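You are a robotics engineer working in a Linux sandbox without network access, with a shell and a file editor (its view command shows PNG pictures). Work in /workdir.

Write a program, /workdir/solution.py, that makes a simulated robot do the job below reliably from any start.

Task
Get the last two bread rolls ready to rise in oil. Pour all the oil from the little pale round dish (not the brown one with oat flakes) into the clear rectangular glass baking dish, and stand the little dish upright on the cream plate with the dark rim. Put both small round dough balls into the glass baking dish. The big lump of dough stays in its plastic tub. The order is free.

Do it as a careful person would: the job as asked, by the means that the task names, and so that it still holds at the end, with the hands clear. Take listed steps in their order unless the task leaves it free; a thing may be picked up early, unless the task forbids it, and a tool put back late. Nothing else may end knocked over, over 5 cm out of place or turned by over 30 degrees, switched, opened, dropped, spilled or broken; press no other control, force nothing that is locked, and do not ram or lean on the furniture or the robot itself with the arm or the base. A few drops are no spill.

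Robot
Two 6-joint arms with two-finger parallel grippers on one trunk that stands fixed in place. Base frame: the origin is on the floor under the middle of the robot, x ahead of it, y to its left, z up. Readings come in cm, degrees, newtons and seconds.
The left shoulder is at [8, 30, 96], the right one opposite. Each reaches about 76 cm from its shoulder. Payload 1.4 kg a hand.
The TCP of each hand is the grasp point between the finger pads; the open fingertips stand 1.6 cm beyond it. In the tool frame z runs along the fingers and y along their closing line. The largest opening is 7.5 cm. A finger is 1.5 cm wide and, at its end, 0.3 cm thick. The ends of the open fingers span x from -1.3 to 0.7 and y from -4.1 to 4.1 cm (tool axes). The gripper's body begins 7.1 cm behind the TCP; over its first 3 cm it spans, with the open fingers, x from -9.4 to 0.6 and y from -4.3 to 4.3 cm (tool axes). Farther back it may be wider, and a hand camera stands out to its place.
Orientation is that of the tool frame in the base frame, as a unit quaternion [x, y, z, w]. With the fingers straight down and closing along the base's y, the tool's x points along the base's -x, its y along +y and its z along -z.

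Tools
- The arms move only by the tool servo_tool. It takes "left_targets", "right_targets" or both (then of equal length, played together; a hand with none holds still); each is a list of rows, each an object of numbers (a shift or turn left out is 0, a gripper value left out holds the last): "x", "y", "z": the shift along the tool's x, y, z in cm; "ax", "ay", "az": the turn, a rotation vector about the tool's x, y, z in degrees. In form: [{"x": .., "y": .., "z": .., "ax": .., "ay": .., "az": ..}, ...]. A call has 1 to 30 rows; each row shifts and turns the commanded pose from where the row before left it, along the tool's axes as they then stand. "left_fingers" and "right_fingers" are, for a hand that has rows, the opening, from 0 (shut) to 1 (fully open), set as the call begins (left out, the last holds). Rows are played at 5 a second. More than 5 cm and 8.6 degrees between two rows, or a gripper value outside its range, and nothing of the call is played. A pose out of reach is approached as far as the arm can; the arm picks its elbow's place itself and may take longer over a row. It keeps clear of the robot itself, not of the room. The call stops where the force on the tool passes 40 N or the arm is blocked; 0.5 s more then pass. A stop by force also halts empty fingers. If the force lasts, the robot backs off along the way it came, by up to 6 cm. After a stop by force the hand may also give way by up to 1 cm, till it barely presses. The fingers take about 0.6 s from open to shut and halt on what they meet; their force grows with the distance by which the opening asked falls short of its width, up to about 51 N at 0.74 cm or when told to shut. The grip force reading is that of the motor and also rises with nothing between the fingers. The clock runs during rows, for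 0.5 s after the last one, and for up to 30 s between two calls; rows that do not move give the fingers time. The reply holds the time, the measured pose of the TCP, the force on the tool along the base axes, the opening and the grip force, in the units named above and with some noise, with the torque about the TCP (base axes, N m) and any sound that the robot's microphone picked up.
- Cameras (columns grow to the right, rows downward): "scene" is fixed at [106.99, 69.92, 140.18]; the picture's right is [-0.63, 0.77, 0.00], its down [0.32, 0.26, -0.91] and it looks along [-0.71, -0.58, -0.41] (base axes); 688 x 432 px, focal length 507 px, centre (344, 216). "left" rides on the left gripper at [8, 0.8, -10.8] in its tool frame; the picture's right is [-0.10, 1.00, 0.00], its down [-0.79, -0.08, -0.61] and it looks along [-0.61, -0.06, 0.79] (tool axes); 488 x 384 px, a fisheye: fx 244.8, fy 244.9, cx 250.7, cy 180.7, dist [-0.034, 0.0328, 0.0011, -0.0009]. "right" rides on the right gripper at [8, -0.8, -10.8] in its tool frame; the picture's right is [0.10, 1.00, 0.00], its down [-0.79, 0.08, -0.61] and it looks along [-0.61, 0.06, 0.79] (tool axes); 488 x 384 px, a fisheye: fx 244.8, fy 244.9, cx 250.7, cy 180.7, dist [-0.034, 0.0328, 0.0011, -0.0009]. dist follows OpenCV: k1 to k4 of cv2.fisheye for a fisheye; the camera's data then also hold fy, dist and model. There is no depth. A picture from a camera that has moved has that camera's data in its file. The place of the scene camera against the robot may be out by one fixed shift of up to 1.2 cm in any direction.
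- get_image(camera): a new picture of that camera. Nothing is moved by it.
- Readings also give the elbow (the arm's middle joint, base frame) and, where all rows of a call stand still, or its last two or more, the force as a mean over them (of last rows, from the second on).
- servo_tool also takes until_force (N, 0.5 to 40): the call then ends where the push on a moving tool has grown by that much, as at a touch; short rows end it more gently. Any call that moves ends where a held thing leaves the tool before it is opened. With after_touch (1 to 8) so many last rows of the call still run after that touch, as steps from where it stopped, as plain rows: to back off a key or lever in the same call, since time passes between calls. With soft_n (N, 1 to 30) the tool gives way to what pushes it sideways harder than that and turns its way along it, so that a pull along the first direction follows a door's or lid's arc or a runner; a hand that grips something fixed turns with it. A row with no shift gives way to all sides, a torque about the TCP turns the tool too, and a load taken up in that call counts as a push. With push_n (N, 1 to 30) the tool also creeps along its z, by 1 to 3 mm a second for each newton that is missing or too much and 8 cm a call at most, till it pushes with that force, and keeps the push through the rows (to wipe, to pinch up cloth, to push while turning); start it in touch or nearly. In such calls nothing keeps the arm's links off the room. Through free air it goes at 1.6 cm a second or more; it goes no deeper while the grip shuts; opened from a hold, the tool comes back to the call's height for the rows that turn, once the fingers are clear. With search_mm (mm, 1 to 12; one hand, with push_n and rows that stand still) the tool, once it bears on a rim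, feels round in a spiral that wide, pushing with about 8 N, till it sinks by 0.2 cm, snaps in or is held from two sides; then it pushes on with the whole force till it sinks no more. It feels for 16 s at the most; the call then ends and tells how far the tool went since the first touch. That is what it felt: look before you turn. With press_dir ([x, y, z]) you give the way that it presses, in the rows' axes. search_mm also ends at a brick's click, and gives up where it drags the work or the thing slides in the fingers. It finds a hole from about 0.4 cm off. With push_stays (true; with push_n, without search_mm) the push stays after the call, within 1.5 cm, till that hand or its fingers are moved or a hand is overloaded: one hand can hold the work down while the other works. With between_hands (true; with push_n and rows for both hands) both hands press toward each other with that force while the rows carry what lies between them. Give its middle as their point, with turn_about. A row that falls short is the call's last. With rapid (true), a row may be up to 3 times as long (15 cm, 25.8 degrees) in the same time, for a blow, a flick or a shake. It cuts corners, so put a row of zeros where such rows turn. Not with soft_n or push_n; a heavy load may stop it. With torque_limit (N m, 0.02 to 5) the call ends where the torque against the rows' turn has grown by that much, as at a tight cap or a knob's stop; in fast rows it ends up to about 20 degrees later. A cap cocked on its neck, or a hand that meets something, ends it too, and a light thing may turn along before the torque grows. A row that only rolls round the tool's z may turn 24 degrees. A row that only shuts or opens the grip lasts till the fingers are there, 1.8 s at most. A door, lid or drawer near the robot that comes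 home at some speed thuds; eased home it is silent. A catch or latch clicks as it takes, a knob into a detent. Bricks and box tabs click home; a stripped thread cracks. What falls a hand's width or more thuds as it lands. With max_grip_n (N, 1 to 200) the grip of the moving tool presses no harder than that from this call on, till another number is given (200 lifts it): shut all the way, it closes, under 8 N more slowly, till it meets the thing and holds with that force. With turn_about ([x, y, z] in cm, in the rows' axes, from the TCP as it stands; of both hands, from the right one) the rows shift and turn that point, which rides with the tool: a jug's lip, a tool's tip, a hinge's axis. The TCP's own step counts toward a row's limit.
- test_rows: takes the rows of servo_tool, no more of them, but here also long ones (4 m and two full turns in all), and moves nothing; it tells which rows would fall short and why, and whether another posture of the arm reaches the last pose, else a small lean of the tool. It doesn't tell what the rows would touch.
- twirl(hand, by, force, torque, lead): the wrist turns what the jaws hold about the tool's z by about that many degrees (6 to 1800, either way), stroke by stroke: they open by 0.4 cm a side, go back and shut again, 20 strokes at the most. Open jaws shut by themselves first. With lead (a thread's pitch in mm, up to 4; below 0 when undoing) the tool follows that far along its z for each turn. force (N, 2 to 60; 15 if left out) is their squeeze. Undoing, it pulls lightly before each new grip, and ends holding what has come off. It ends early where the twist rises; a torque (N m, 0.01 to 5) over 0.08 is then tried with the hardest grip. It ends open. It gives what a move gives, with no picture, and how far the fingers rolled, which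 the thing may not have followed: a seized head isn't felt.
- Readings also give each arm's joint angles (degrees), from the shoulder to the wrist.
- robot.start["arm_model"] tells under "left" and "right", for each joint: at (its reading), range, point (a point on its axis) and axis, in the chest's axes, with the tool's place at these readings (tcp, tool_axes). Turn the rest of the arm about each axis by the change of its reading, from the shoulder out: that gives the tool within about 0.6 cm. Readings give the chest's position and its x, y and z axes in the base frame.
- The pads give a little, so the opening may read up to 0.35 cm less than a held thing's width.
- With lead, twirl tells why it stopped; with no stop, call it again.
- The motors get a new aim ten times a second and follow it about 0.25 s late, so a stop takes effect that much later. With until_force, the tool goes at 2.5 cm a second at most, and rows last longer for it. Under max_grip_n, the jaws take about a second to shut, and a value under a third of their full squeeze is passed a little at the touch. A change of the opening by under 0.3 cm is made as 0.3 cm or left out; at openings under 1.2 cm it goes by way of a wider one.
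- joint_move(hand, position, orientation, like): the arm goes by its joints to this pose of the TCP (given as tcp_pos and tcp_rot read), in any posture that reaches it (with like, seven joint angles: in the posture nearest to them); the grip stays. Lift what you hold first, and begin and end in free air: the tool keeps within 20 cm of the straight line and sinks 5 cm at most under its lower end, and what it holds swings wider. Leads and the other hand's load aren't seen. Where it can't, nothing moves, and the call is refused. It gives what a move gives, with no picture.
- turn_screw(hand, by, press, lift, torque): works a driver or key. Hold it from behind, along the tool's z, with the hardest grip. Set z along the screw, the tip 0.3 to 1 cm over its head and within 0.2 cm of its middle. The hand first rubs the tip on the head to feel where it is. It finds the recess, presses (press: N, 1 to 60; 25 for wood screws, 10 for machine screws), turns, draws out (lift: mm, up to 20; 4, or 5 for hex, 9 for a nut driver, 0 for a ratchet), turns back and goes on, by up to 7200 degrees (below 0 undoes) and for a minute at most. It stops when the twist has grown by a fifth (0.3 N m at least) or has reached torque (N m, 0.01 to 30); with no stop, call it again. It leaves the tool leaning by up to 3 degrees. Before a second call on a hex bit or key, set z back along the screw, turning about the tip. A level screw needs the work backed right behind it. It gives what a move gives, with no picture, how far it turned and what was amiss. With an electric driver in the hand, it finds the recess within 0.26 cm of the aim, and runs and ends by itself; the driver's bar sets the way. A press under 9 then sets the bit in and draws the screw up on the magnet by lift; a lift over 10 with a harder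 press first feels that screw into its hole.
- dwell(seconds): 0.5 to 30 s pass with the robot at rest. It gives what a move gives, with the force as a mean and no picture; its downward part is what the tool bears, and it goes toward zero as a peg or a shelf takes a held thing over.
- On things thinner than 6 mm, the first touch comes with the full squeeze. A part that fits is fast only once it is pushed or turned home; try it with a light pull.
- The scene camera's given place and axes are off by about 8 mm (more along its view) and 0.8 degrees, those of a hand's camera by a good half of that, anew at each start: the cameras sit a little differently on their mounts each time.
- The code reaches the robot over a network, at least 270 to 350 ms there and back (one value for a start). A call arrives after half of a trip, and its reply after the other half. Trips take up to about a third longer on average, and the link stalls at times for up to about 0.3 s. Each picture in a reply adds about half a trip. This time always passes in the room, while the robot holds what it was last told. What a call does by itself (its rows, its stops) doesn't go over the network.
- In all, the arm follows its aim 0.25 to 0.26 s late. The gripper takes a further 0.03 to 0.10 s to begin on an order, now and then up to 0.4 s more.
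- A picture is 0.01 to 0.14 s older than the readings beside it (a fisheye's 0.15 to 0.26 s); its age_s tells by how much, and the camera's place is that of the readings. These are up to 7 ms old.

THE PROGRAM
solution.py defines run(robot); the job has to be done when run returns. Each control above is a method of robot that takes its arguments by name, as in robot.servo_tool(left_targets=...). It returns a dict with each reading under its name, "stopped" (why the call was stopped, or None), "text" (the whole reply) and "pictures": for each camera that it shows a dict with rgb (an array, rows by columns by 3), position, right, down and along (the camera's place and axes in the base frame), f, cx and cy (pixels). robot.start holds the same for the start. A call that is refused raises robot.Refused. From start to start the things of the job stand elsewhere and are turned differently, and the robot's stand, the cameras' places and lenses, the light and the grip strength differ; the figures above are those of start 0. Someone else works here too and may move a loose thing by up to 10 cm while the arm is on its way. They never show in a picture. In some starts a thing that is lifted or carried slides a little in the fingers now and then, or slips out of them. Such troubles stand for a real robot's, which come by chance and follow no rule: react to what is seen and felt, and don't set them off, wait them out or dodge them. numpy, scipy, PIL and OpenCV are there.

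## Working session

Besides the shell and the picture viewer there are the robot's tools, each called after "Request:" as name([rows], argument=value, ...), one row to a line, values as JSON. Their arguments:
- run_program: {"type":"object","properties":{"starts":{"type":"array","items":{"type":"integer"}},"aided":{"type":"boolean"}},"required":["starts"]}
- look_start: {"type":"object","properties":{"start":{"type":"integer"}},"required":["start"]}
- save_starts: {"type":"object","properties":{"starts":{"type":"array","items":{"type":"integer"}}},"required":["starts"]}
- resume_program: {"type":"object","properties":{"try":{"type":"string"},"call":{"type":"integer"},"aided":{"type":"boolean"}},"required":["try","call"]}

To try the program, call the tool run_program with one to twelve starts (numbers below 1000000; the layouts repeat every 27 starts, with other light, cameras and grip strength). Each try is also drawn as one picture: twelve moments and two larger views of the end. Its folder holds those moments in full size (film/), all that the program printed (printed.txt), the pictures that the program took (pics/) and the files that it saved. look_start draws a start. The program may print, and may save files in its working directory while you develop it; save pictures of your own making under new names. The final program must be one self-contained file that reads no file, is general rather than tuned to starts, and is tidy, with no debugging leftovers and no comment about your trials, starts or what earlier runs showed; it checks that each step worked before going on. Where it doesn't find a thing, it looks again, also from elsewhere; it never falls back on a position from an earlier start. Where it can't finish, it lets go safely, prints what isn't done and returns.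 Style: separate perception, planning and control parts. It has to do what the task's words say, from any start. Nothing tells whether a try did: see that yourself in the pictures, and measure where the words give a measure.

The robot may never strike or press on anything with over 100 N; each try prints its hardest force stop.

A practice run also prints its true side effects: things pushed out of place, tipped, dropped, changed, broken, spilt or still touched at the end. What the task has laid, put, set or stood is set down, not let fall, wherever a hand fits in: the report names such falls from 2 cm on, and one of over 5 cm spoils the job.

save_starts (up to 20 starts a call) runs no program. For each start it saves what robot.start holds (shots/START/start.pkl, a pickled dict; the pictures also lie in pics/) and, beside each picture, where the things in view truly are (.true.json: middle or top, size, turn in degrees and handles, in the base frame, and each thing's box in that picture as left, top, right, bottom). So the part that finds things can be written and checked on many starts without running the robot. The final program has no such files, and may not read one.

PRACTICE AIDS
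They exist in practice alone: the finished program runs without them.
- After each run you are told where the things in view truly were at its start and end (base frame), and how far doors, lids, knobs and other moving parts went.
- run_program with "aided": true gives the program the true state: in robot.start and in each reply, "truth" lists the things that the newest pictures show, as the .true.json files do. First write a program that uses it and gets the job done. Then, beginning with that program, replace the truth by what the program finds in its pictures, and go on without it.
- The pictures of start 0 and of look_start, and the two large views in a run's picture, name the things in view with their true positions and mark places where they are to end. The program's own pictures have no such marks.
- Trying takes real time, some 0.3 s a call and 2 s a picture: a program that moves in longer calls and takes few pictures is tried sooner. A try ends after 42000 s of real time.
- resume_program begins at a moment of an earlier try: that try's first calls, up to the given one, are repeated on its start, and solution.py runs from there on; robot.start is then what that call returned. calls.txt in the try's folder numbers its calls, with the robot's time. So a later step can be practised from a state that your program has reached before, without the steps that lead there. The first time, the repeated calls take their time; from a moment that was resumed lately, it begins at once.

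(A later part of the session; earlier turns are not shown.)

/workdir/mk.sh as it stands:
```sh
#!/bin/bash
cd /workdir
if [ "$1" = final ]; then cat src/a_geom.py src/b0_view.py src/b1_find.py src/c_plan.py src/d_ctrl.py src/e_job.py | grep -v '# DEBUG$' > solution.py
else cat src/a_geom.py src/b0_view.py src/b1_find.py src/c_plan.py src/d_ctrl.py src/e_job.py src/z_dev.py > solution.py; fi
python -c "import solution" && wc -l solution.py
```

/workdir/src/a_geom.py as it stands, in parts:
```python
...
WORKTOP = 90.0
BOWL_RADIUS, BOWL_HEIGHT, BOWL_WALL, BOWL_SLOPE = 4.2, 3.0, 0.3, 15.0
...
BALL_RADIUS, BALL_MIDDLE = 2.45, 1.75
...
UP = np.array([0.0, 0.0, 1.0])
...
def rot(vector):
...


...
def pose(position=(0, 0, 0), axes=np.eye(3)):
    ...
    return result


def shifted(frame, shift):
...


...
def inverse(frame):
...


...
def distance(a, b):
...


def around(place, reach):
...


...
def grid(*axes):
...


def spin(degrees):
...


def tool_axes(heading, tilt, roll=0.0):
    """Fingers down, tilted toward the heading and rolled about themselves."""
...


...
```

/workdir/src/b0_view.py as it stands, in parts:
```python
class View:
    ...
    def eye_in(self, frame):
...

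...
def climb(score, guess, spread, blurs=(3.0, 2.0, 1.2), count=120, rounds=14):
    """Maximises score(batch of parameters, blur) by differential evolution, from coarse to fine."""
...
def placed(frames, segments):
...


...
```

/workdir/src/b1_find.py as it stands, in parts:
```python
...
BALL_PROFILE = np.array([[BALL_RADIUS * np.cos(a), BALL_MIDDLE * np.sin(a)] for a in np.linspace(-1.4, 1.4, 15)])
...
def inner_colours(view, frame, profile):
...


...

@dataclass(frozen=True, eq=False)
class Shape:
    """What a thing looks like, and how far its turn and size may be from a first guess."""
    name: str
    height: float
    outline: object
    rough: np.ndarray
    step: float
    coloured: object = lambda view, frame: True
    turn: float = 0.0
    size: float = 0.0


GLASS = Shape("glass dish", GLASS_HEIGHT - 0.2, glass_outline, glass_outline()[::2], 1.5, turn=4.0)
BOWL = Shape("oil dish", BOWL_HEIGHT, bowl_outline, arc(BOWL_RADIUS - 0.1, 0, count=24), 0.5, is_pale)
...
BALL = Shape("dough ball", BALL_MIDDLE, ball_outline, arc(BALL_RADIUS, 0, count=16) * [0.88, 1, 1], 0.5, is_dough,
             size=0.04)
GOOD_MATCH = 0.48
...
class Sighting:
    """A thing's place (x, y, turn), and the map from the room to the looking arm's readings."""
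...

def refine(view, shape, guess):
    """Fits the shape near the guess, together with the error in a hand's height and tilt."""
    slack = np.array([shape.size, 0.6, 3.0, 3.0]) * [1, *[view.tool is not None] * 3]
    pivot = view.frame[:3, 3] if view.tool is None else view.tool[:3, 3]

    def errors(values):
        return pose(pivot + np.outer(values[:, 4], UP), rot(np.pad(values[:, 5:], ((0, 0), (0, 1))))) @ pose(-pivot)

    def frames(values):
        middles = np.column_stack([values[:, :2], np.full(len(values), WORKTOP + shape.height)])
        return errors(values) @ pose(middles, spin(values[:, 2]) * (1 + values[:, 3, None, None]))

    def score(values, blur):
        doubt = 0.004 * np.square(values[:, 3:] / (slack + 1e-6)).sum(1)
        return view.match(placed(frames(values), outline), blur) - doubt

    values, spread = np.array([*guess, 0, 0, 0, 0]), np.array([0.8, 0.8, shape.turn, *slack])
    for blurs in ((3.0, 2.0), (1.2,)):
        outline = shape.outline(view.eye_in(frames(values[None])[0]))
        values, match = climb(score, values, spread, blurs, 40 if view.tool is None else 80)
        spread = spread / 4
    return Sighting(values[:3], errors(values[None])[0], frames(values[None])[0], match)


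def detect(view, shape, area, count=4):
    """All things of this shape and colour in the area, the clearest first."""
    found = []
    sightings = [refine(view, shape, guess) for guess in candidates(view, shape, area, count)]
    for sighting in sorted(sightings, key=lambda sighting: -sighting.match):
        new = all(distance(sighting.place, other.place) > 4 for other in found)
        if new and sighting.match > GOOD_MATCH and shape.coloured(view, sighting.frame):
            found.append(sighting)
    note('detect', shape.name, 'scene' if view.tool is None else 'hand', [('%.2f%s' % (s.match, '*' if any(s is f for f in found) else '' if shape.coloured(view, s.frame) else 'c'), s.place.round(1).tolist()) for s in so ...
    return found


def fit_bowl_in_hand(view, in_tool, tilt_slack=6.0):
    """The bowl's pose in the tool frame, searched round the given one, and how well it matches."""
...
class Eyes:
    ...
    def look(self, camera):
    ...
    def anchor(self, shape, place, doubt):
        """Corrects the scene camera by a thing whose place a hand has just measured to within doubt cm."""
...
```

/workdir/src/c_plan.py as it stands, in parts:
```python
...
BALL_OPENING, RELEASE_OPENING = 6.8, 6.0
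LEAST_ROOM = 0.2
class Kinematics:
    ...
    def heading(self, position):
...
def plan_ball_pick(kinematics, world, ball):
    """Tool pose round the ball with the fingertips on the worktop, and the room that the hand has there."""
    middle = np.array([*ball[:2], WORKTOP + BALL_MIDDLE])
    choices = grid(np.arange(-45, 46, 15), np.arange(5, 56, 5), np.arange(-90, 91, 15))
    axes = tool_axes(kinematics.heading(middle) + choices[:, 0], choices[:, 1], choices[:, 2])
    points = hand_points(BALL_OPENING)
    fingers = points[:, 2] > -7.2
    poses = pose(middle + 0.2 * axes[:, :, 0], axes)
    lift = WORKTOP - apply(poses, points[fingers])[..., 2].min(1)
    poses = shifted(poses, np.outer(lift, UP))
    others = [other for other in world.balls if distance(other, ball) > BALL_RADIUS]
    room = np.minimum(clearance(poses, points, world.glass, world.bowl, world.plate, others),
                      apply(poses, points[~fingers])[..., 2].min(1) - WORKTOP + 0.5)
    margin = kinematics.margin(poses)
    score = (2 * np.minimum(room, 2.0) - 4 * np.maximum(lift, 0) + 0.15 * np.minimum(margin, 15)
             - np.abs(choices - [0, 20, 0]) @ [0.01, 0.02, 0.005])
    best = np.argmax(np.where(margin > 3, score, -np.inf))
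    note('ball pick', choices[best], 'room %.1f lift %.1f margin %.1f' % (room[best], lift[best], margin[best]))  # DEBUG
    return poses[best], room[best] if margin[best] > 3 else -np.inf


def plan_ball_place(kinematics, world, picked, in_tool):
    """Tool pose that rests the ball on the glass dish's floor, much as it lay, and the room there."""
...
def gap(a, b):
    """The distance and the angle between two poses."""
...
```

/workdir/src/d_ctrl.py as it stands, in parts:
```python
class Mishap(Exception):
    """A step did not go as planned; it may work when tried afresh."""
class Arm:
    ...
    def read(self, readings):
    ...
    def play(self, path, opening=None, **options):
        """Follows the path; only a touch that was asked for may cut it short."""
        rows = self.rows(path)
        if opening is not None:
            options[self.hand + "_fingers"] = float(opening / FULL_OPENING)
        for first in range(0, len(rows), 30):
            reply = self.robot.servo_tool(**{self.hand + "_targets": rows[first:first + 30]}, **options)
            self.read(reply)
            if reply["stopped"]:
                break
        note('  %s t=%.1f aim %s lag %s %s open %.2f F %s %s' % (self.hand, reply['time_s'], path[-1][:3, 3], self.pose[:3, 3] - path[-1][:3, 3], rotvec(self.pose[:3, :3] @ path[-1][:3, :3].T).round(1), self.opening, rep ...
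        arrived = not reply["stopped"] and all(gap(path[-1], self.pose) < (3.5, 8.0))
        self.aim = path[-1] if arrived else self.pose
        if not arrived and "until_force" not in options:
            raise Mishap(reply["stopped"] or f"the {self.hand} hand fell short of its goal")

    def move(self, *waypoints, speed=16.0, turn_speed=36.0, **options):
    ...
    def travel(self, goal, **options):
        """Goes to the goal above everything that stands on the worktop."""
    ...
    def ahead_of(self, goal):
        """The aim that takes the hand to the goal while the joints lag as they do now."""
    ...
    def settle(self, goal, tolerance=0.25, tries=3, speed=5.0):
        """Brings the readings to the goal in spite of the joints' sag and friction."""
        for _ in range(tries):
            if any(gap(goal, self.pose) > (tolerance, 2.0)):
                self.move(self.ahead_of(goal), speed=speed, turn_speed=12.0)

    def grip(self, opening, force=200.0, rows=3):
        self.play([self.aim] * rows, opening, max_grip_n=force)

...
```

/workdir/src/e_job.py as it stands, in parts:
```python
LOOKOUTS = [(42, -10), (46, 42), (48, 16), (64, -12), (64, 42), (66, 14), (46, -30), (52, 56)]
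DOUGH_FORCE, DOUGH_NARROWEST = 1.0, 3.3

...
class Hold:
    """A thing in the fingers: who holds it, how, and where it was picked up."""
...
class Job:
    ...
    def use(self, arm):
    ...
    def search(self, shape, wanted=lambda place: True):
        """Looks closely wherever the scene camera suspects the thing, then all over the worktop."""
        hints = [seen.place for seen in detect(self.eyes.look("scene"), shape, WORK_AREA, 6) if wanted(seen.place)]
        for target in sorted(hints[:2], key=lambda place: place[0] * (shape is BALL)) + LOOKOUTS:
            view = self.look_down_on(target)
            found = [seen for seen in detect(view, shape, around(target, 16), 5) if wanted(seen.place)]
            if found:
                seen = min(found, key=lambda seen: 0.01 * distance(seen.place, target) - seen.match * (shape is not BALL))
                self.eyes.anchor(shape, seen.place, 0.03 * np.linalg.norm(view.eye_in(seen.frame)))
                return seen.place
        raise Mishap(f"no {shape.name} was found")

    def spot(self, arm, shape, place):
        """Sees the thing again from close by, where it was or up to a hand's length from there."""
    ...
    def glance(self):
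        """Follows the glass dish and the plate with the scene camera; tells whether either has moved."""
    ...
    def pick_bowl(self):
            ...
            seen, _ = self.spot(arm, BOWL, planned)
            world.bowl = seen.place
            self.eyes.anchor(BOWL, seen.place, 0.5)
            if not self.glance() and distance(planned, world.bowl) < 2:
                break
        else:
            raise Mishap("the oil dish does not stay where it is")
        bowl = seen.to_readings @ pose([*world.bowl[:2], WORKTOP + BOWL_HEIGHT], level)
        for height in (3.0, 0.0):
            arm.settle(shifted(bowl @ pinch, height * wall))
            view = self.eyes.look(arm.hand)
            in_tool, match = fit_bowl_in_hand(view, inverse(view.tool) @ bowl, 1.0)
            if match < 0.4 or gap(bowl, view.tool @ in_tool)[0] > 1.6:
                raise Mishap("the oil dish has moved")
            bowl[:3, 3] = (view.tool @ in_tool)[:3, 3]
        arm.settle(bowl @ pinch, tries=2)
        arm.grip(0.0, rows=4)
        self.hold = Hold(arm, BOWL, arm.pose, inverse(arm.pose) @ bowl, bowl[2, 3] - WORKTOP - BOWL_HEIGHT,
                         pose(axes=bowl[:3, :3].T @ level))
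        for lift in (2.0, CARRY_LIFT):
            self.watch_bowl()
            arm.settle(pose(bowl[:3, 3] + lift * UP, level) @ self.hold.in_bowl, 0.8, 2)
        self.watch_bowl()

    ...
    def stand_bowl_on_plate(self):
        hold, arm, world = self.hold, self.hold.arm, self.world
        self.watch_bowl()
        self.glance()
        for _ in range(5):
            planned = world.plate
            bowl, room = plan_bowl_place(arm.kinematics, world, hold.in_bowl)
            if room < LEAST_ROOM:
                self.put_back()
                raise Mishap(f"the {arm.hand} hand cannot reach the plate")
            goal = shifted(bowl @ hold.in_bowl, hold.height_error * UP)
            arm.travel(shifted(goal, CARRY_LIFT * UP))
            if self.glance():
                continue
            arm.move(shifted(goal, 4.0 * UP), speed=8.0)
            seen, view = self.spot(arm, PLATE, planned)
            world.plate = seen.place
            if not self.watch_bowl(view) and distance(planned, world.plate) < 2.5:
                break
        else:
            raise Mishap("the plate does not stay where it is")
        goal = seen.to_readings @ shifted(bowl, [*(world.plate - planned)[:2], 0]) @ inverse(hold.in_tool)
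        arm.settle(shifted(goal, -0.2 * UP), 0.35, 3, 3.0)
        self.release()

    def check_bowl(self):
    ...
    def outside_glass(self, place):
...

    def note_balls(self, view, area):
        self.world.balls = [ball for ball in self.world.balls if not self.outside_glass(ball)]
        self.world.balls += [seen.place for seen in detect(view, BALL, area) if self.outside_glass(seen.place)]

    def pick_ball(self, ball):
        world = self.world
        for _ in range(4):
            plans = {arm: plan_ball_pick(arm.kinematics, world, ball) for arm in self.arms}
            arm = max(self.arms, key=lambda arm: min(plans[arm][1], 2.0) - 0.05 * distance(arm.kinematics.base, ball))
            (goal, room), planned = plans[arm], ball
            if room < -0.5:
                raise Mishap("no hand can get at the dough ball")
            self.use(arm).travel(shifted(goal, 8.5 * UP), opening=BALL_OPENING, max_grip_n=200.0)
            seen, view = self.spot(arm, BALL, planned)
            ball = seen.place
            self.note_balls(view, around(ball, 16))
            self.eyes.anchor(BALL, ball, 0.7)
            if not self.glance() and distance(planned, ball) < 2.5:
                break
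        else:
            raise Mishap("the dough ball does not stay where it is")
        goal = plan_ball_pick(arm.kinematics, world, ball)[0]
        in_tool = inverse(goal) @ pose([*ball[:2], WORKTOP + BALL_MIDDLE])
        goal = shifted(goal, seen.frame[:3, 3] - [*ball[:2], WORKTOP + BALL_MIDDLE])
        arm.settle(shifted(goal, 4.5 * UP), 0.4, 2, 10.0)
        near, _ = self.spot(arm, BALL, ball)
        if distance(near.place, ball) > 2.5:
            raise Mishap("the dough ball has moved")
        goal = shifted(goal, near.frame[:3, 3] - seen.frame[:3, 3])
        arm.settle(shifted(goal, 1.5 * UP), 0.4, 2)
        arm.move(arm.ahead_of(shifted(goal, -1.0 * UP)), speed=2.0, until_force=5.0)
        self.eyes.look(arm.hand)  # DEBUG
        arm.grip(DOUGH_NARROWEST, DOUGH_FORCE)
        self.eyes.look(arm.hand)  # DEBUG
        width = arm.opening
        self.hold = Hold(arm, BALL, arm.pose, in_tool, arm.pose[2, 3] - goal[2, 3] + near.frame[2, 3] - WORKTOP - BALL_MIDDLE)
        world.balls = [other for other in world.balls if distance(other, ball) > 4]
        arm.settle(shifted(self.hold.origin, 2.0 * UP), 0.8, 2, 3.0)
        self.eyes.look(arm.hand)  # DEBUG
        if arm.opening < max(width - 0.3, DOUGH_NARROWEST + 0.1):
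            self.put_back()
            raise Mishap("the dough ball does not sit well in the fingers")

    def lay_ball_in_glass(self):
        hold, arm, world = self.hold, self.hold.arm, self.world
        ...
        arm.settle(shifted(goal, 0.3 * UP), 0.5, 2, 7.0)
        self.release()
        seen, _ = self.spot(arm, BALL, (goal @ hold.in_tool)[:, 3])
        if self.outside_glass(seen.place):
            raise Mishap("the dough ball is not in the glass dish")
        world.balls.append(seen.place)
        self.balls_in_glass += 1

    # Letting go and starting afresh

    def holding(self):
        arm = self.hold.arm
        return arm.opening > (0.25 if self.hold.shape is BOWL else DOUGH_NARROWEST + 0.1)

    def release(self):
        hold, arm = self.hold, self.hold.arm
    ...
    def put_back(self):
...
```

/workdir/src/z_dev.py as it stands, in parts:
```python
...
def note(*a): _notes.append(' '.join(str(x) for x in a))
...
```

View /workdir/v/a.png

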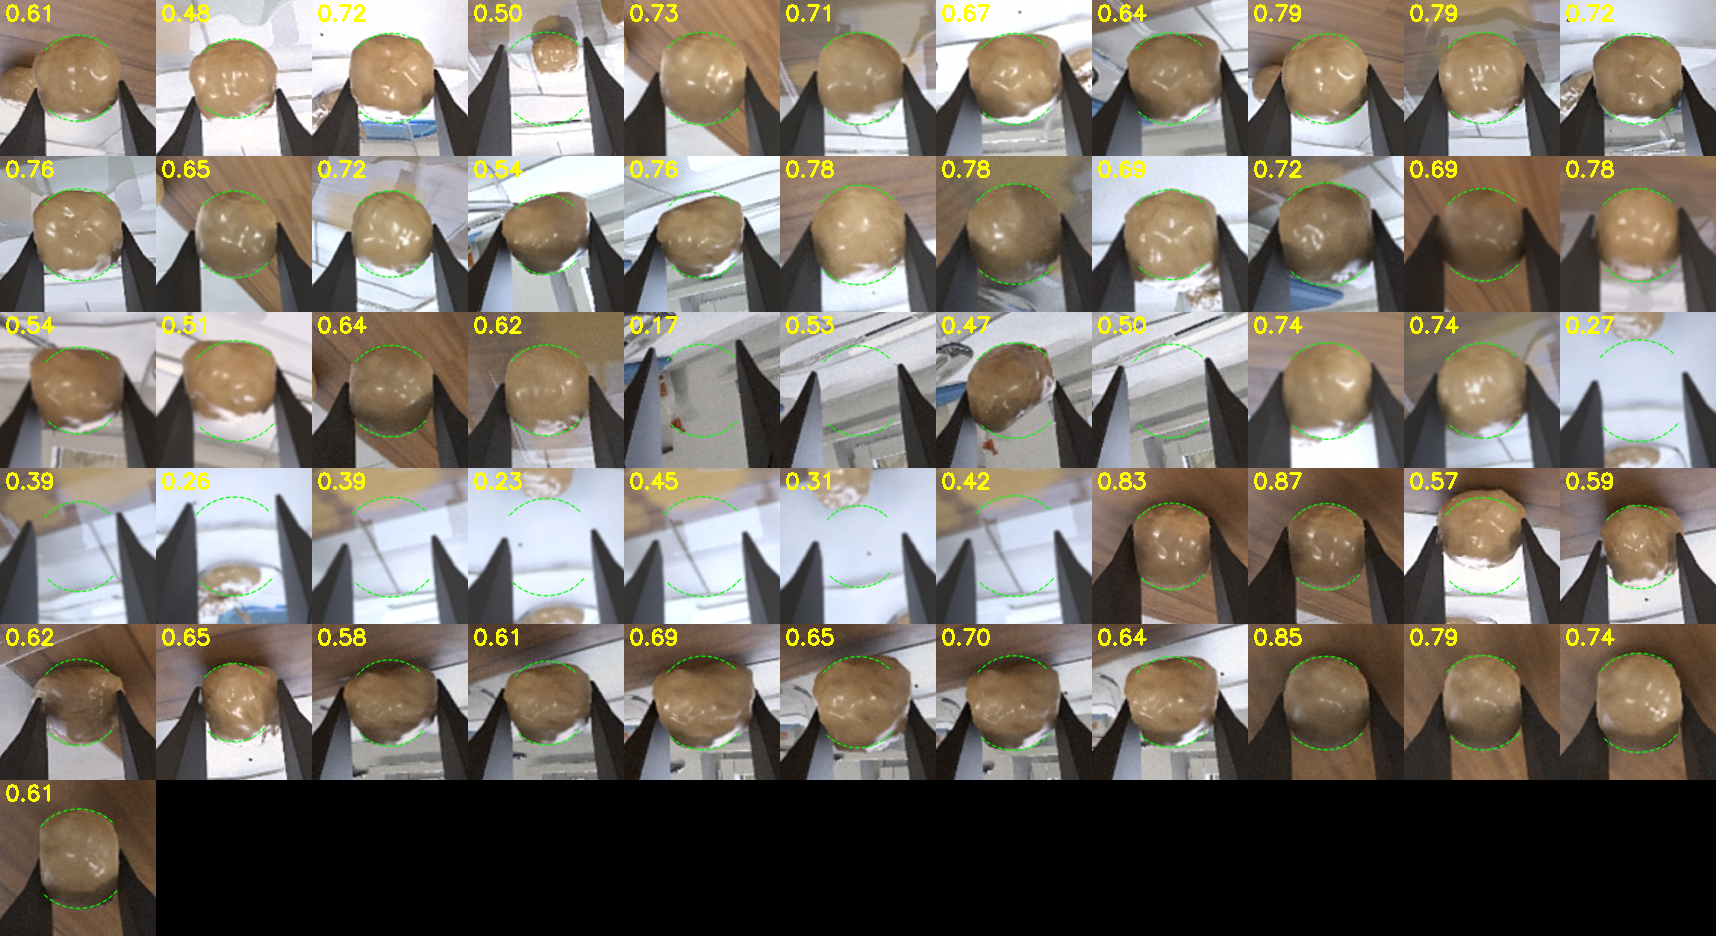

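```bash
cd /workdir; cat > ed.py <<'E'
def sub(path,a,b,n=1):
    s=open('src/'+path).read(); assert a in s,(path,a); open('src/'+path,'w').write(s.replace(a,b) if n==0 else s.replace(a,b,n))
def cut(path,a,b,new):
    s=open('src/'+path).read(); i=s.index(a); j=s.index(b,i) if b else len(s); open('src/'+path,'w').write(s[:i]+new+s[j:])
E
python - <<'E'
from ed import *
sub('b1_find.py','''@dataclass(frozen=True, eq=False)''','''def dough_in_fingers(view):
    _, chroma, hue = inner_colours(view, view.tool @ pose([0, 0, 0.5], 0.7 * np.eye(3)), BALL_PROFILE)
    note('dough in fingers', chroma, hue)  # DEBUG
    return chroma > 9 and 55 < hue < 90


@dataclass(frozen=True, eq=False)''')
sub('b1_find.py','''    turn: float = 0.0
    size: float = 0.0
''','''    turn: float = 0.0
    size: float = 0.0
    tilt: float = 3.0
''')
sub('b1_find.py','''             size=0.04)''','''             size=0.05, tilt=0.3)''')
cut('b1_find.py','def refine(','def detect(','''def refine(view, shape, guess):
    """Fits the shape near the guess, together with the error in a hand's height and tilt."""
    on_hand = view.tool is not None
    slack = np.array([shape.size, 2 * shape.size, 0.6 * on_hand, shape.tilt * on_hand, shape.tilt * on_hand])
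    pivot = (view.tool if on_hand else view.frame)[:3, 3]

    def errors(values):
        return pose(pivot + np.outer(values[:, 5], UP), rot(np.pad(values[:, 6:], ((0, 0), (0, 1))))) @ pose(-pivot)

    def frames(values):
        middles = np.column_stack([values[:, :2], np.full(len(values), WORKTOP + shape.height)])
        return errors(values) @ pose(middles, spin(values[:, 2]) * (1 + values[:, None, [3, 3, 4]]))

    def score(values, blur):
        doubt = 0.004 * np.square(values[:, 3:] / (slack + 1e-6)).sum(1)
        return view.match(placed(frames(values), outline), blur) - doubt

    values, spread = np.append(guess, np.zeros(5)), np.array([0.8, 0.8, shape.turn, *slack])
    for blurs in ((3.0, 2.0), (1.2,)):
        outline = shape.outline(view.eye_in(frames(values[None])[0]))
        values, match = climb(score, values, spread, blurs, 80 if on_hand else 40)
        spread = spread / 4
    return Sighting(values[:3], errors(values[None])[0], frames(values[None])[0], match)


''')
sub('c_plan.py','np.arange(5, 56, 5), np.arange(-90, 91, 15))\n    axes = tool_axes(kinematics.heading(middle)','np.arange(5, 51, 5), np.arange(-90, 91, 15))\n    axes = tool_axes(kinematics.heading(middle)')
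sub('c_plan.py','[..., 2].min(1) - WORKTOP + 0.5)','[..., 2].min(1) - WORKTOP - 0.5)')
sub('c_plan.py','choices = grid(np.arange(-45, 46, 15), np.arange(5, 51','choices = grid(np.arange(-75, 76, 15), np.arange(5, 51')
sub('d_ctrl.py','''        """Follows the path; only a touch that was asked for may cut it short."""
''','')
sub('d_ctrl.py','''if not arrived and "until_force" not in options:''','if not arrived:')
sub('d_ctrl.py','(tolerance, 2.0)','(tolerance, 1.5)')
sub('d_ctrl.py','''    def grip(self''','''    def touch_down(self, goal):
        """Lowers the hand at the goal's place till it no longer follows, then eases off."""
        for _ in range(7):
            height = self.pose[2, 3]
            self.move(self.ahead_of(pose([*goal[:2, 3], height - 0.6], goal[:3, :3])), speed=3.0)
            if height - self.pose[2, 3] < 0.15 and self.pose[2, 3] - self.aim[2, 3] > 0.9:
                break
        self.move(shifted(self.aim, (self.pose[2, 3] - self.aim[2, 3]) * UP), speed=4.0)

    def grip(self''')
sub('e_job.py','DOUGH_FORCE, DOUGH_NARROWEST = 1.0, 3.3','DOUGH_FORCE, DOUGH_NARROWEST = 1.0, 3.4')
sub('e_job.py','''                self.eyes.anchor(shape, seen.place, 0.03 * np.linalg.norm(view.eye_in(seen.frame)))
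''','''                if shape is not BALL:
                    self.eyes.anchor(shape, seen.place, 0.03 * np.linalg.norm(view.eye_in(seen.frame)))
''')
cut('e_job.py','        for height in (3.0, 0.0):','        for lift in (2.0','''        for height, tilt_slack in ((3.0, 2.0), (0.0, 4.0)):
            arm.settle(shifted(bowl @ pinch, height * wall))
            view = self.eyes.look(arm.hand)
            in_tool, match = fit_bowl_in_hand(view, inverse(view.tool) @ bowl, tilt_slack)
            standing = view.tool @ in_tool
            if match < 0.4 or gap(bowl, standing)[0] > 1.6:
                raise Mishap("the oil dish has moved")
            bowl[:3, 3] = standing[:3, 3]
        arm.settle(bowl @ pinch, tries=2)
        arm.grip(0.0, rows=4)
        self.hold = Hold(arm, BOWL, arm.pose, inverse(arm.pose) @ standing, bowl[2, 3] - WORKTOP - BOWL_HEIGHT,
                         pose(axes=standing[:3, :3].T @ level))
''')
sub('e_job.py','''shifted(bowl, [*(world.plate - planned)[:2], 0]) @ inverse(hold.in_tool)
        arm.settle(shifted(goal, -0.2 * UP), 0.35, 3, 3.0)
''','''shifted(bowl, [*(world.plate - planned)[:2], 0]) @ inverse(hold.in_tool)
        arm.settle(shifted(goal, 0.9 * UP), 0.5, 1, 4.0)
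        arm.touch_down(goal)
''')
cut('e_job.py','    def note_balls(','    # Letting go','''    def pick_ball(self, ball):
        world = self.world
        for _ in range(4):
            arm, goal, offset = self.choose_ball_grip(ball)
            self.use(arm).travel(shifted(goal, 8.5 * UP), opening=BALL_OPENING, max_grip_n=200.0)
            seen, _ = self.spot(arm, BALL, ball)
            planned, ball = ball, seen.place
            if not self.glance() and distance(planned, ball) < 3:
                break
        else:
            raise Mishap("the dough ball does not stay where it is")
        arm.settle(pose(seen.frame[:3, 3] + offset + 4.5 * UP, goal[:3, :3]), 0.5, 2, 10.0)
        near, _ = self.spot(arm, BALL, ball)
        if distance(near.place, ball) > 2:
            raise Mishap("the dough ball has moved")
        goal = pose(near.frame[:3, 3] + offset, goal[:3, :3])
        arm.settle(shifted(goal, 1.2 * UP), 0.5, 1)
        arm.touch_down(goal)
        self.eyes.look(arm.hand)  # DEBUG
        if arm.pose[2, 3] > goal[2, 3] + 1.6:
            raise Mishap("the fingers did not get down round the dough ball")
        arm.grip(DOUGH_NARROWEST, DOUGH_FORCE)
        self.eyes.look(arm.hand)  # DEBUG
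        self.hold = Hold(arm, BALL, arm.pose, inverse(pose(offset, goal[:3, :3])),
                         arm.pose[2, 3] - offset[2] - WORKTOP - BALL_MIDDLE)
        world.balls = [other for other in world.balls if distance(other, ball) > 5]
        arm.move(shifted(arm.aim, 2.0 * UP), speed=3.0)

    def choose_ball_grip(self, ball):
        """The arm, its pose and its offset from the ball, judged from one picture of ball and dishes."""
        world = self.world
        found = [seen.place for seen in detect(self.eyes.look("scene"), BALL, around(ball, 20))]
        world.balls = [place for place in world.balls if not self.outside_glass(place)]
        world.balls += filter(self.outside_glass, found)
        place = next((place for place in found if distance(place, ball) < 4), ball)
        for arm in sorted(self.arms, key=lambda arm: distance(arm.kinematics.base, ball)):
            goal, room = plan_ball_pick(arm.kinematics, world, place)
            if room > -0.5:
                offset = goal[:3, 3] - [*place[:2], WORKTOP + BALL_MIDDLE]
                return arm, shifted(goal, [*(ball - place)[:2], 0]), offset
        raise Mishap("no hand can get at the dough ball")

    def lay_ball_in_glass(self):
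        hold, arm, world = self.hold, self.hold.arm, self.world
        for _ in range(4):
            goal, room = plan_ball_place(arm.kinematics, world, hold.origin, hold.in_tool[:3, 3])
            if room < LEAST_ROOM:
                self.put_back()
                raise Mishap(f"the {arm.hand} hand finds no room in the glass dish")
            goal = shifted(goal, hold.height_error * UP)
            arm.travel(shifted(goal, 7.5 * UP), speed=12.0)
            if not self.glance():
                break
        else:
            raise Mishap("the glass dish does not stay where it is")
        if not self.holding():
            raise Mishap("the dough ball has slipped out")
        arm.settle(shifted(goal, 0.3 * UP), 0.5, 2, 7.0)
        self.eyes.look(arm.hand)  # DEBUG
        self.release()
        seen, _ = self.spot(arm, BALL, (goal @ hold.in_tool)[:, 3])
        if self.outside_glass(seen.place):
            raise Mishap("the dough ball is not in the glass dish")
        world.balls.append(seen.place)
        self.balls_in_glass += 1

''')
sub('e_job.py','''        return arm.opening > (0.25 if self.hold.shape is BOWL else DOUGH_NARROWEST + 0.1)''','''        if self.hold.shape is BOWL:
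            return arm.opening > 0.25
        return arm.opening > DOUGH_NARROWEST + 0.2 or dough_in_fingers(self.eyes.look(arm.hand))''')
E
./mk.sh
```

```text
1185 solution.py
```

Request:
run_program(starts=[0,22,17,3], aided=true)

```text
start 0: the program ran to its end; ended at 188 s after 103 calls; force stops 0; side effects: none; picture: runs/013_start0/film.png
truly, at the start (base frame, cm): oil dish middle [36.1, 9.3, 91.5], turned -84.0 degrees; glass baking dish middle [51.0, 30.0, 92.7], turned 0.0 degrees; side plate middle [57.0, 5.0, 90.9], turned -90.0 degrees; dough ball middle [55.9, 51.1, 91.5]; glass dish top [51.0, 30.0, 90.5], turned 0.0 degrees; dough ball middle [43.0, 50.9, 91.5]; middle bench cupboard drawer middle [55.0, 40.0, 77.9], slid to 0.0 (shut 0.0, open 47.5)
truly, at the end (base frame, cm): oil dish middle [57.2, 4.5, 91.9], turned -128.0 degrees; glass baking dish middle [51.0, 30.0, 92.7], turned 0.0 degrees; side plate middle [57.0, 5.0, 90.9], turned -90.0 degrees; dough ball middle [58.9, 30.8, 92.1]; glass dish top [51.0, 30.0, 90.5], turned 0.0 degrees; dough ball middle [47.1, 30.7, 92.1]; middle bench cupboard drawer middle [55.0, 40.0, 77.9], slid to 0.0 (shut 0.0, open 47.5)
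truly, parts that move: middle bench cupboard drawer slides from 0 (shut) to 475 (open) mm: 0 at the start, 0 to 0 on the way, 0 at the end; right bench cupboard drawer slides from 0 (shut) to 475 (open) mm: 0 at the start, 0 to 0 on the way, 0 at the end; kitchen scale tare button slides from 0 (shut) to 2 (open) mm: -0 at the start, -0 to -0 on the way, -0 at the end

start 22: the program ran to its end; ended at 904 s after 395 calls; force stops 0; side effects: oil dish broken; oil dish was dropped, not set down; picture: runs/013_start22/film.png
truly, at the start (base frame, cm): oil dish middle [44.1, -7.0, 91.5], turned 20.0 degrees; glass baking dish middle [50.3, 23.2, 92.7], turned 4.0 degrees; side plate middle [62.0, -5.0, 90.9], turned -90.0 degrees; dough ball middle [60.9, 41.1, 91.5]; glass dish top [50.3, 23.2, 90.5], turned 4.0 degrees; dough ball middle [48.0, 40.9, 91.5]; right bench cupboard drawer middle [60.0, -30.0, 77.9], slid to 0.0 (shut 0.0, open 47.5)
truly, at the end (base frame, cm): oil dish middle [835.7, -670.4, -5998.7], turned 56.0 degrees; glass baking dish middle [50.3, 23.2, 92.7], turned 4.0 degrees; side plate middle [62.0, -5.0, 90.9], turned -90.0 degrees; dough ball middle [58.3, 24.5, 92.1]; glass dish top [50.3, 23.2, 90.5], turned 4.0 degrees; dough ball middle [42.7, 22.6, 92.1]
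truly, parts that move: right bench cupboard drawer slides from 0 (shut) to 475 (open) mm: 0 at the start, 0 to 0 on the way, 0 at the end; middle bench cupboard drawer slides from 0 (shut) to 475 (open) mm: 0 at the start, 0 to 0 on the way, 0 at the end; kitchen scale tare button slides from 0 (shut) to 2 (open) mm: -0 at the start, -0 to -0 on the way, -0 at the end
the oil dish is not in the fingers; looking again
no oil dish was found; looking again
no oil dish was found; looking again
no oil dish was found; looking again
no oil dish was found; looking again
no oil dish was found; looking again
the dough ball is not where it was; looking again
no dough ball was found; looking again
no dough ball was found; looking again
no dough ball was found; looking again
no dough ball was found; looking again
no dough ball was found; looking again
no dough ball was found; looking again
the left hand fell short of its goal; looking again
Not done: the oil dish does not stand on the plate
Not done: only 1 of the 2 dough balls are in the glass dish

start 17: the program ran to its end; ended at 589 s after 263 calls; force stops 0; side effects: none; picture: runs/013_start17/film.png
truly, at the start (base frame, cm): oil dish middle [53.9, -15.5, 91.5], turned 51.0 degrees; glass baking dish middle [63.8, 17.9, 92.7], turned 172.0 degrees; side plate middle [72.0, -10.0, 90.9], turned -90.0 degrees; dough ball middle [70.9, 36.1, 91.5]; glass dish top [63.8, 17.9, 90.5], turned 172.0 degrees; dough ball middle [58.0, 35.9, 91.5]; right bench cupboard drawer middle [70.0, -35.0, 77.9], slid to 0.0 (shut 0.0, open 47.5); middle bench cupboard drawer middle [70.0, 25.0, 77.9], slid to 0.0 (shut 0.0, open 47.5)
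truly, at the end (base frame, cm): oil dish middle [70.1, -10.8, 91.9], turned 36.0 degrees; glass baking dish middle [63.8, 17.9, 92.7], turned 172.0 degrees; side plate middle [72.0, -10.0, 90.9], turned -90.0 degrees; dough ball middle [70.9, 16.9, 94.2]; glass dish top [63.8, 17.9, 90.5], turned 172.0 degrees; dough ball middle [69.4, 17.1, 91.8]
truly, parts that move: right bench cupboard drawer slides from 0 (shut) to 475 (open) mm: 0 at the start, 0 to 0 on the way, 0 at the end; middle bench cupboard drawer slides from 0 (shut) to 475 (open) mm: 0 at the start, 0 to 0 on the way, 0 at the end; kitchen scale tare button slides from 0 (shut) to 2 (open) mm: -0 at the start, -0 to -0 on the way, -0 at the end
stopped in row 7 (left hand): the held thing left the tool; the commanded pose is now the measured one; looking again
the dough ball is not where it was; looking again
the dough ball is not where it was; looking again
no dough ball was found; looking again
no dough ball was found; looking again
no dough ball was found; looking again
no dough ball was found; looking again
no dough ball was found; looking again
Not done: only 1 of the 2 dough balls are in the glass dish

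start 3: the program ran to its end; ended at 388 s after 201 calls; force stops 0; side effects: none; picture: runs/013_start3/film.png
truly, at the start (base frame, cm): oil dish middle [36.1, -14.0, 91.5], turned 47.0 degrees; glass baking dish middle [46.2, 20.5, 92.7], turned 177.0 degrees; side plate middle [57.0, -5.0, 90.9], turned -90.0 degrees; dough ball middle [55.9, 41.1, 91.5]; glass dish top [46.2, 20.5, 90.5], turned 177.0 degrees; dough ball middle [43.0, 40.9, 91.5]; right bench cupboard drawer middle [55.0, -30.0, 77.9], slid to 0.0 (shut 0.0, open 47.5); middle bench cupboard drawer middle [55.0, 30.0, 77.9], slid to 0.0 (shut 0.0, open 47.5)
truly, at the end (base frame, cm): oil dish middle [37.7, -14.1, 91.5], turned 40.0 degrees; glass baking dish middle [46.2, 20.5, 92.7], turned 177.0 degrees; side plate middle [57.0, -5.0, 90.9], turned -90.0 degrees; dough ball middle [55.9, 41.1, 91.5]; glass dish top [46.2, 20.5, 90.5], turned 177.0 degrees; dough ball middle [43.0, 40.9, 91.5]
truly, parts that move: right bench cupboard drawer slides from 0 (shut) to 475 (open) mm: 0 at the start, 0 to 0 on the way, 0 at the end; middle bench cupboard drawer slides from 0 (shut) to 475 (open) mm: 0 at the start, 0 to 0 on the way, 0 at the end
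the oil dish has moved; looking again
the oil dish has moved; looking again
the oil dish has moved; looking again
the oil dish has moved; looking again
the glass dish was not found; looking again
the glass dish was not found; looking again
the glass dish was not found; looking again
the glass dish was not found; looking again
the glass dish was not found; looking again
the glass dish was not found; looking again
the glass dish was not found; looking again
the glass dish was not found; looking again
the glass dish was not found; looking again
the glass dish was not found; looking again
Not done: the oil is not poured into the glass dish
Not done: the oil dish does not stand on the plate
Not done: only 0 of the 2 dough balls are in the glass dish
```

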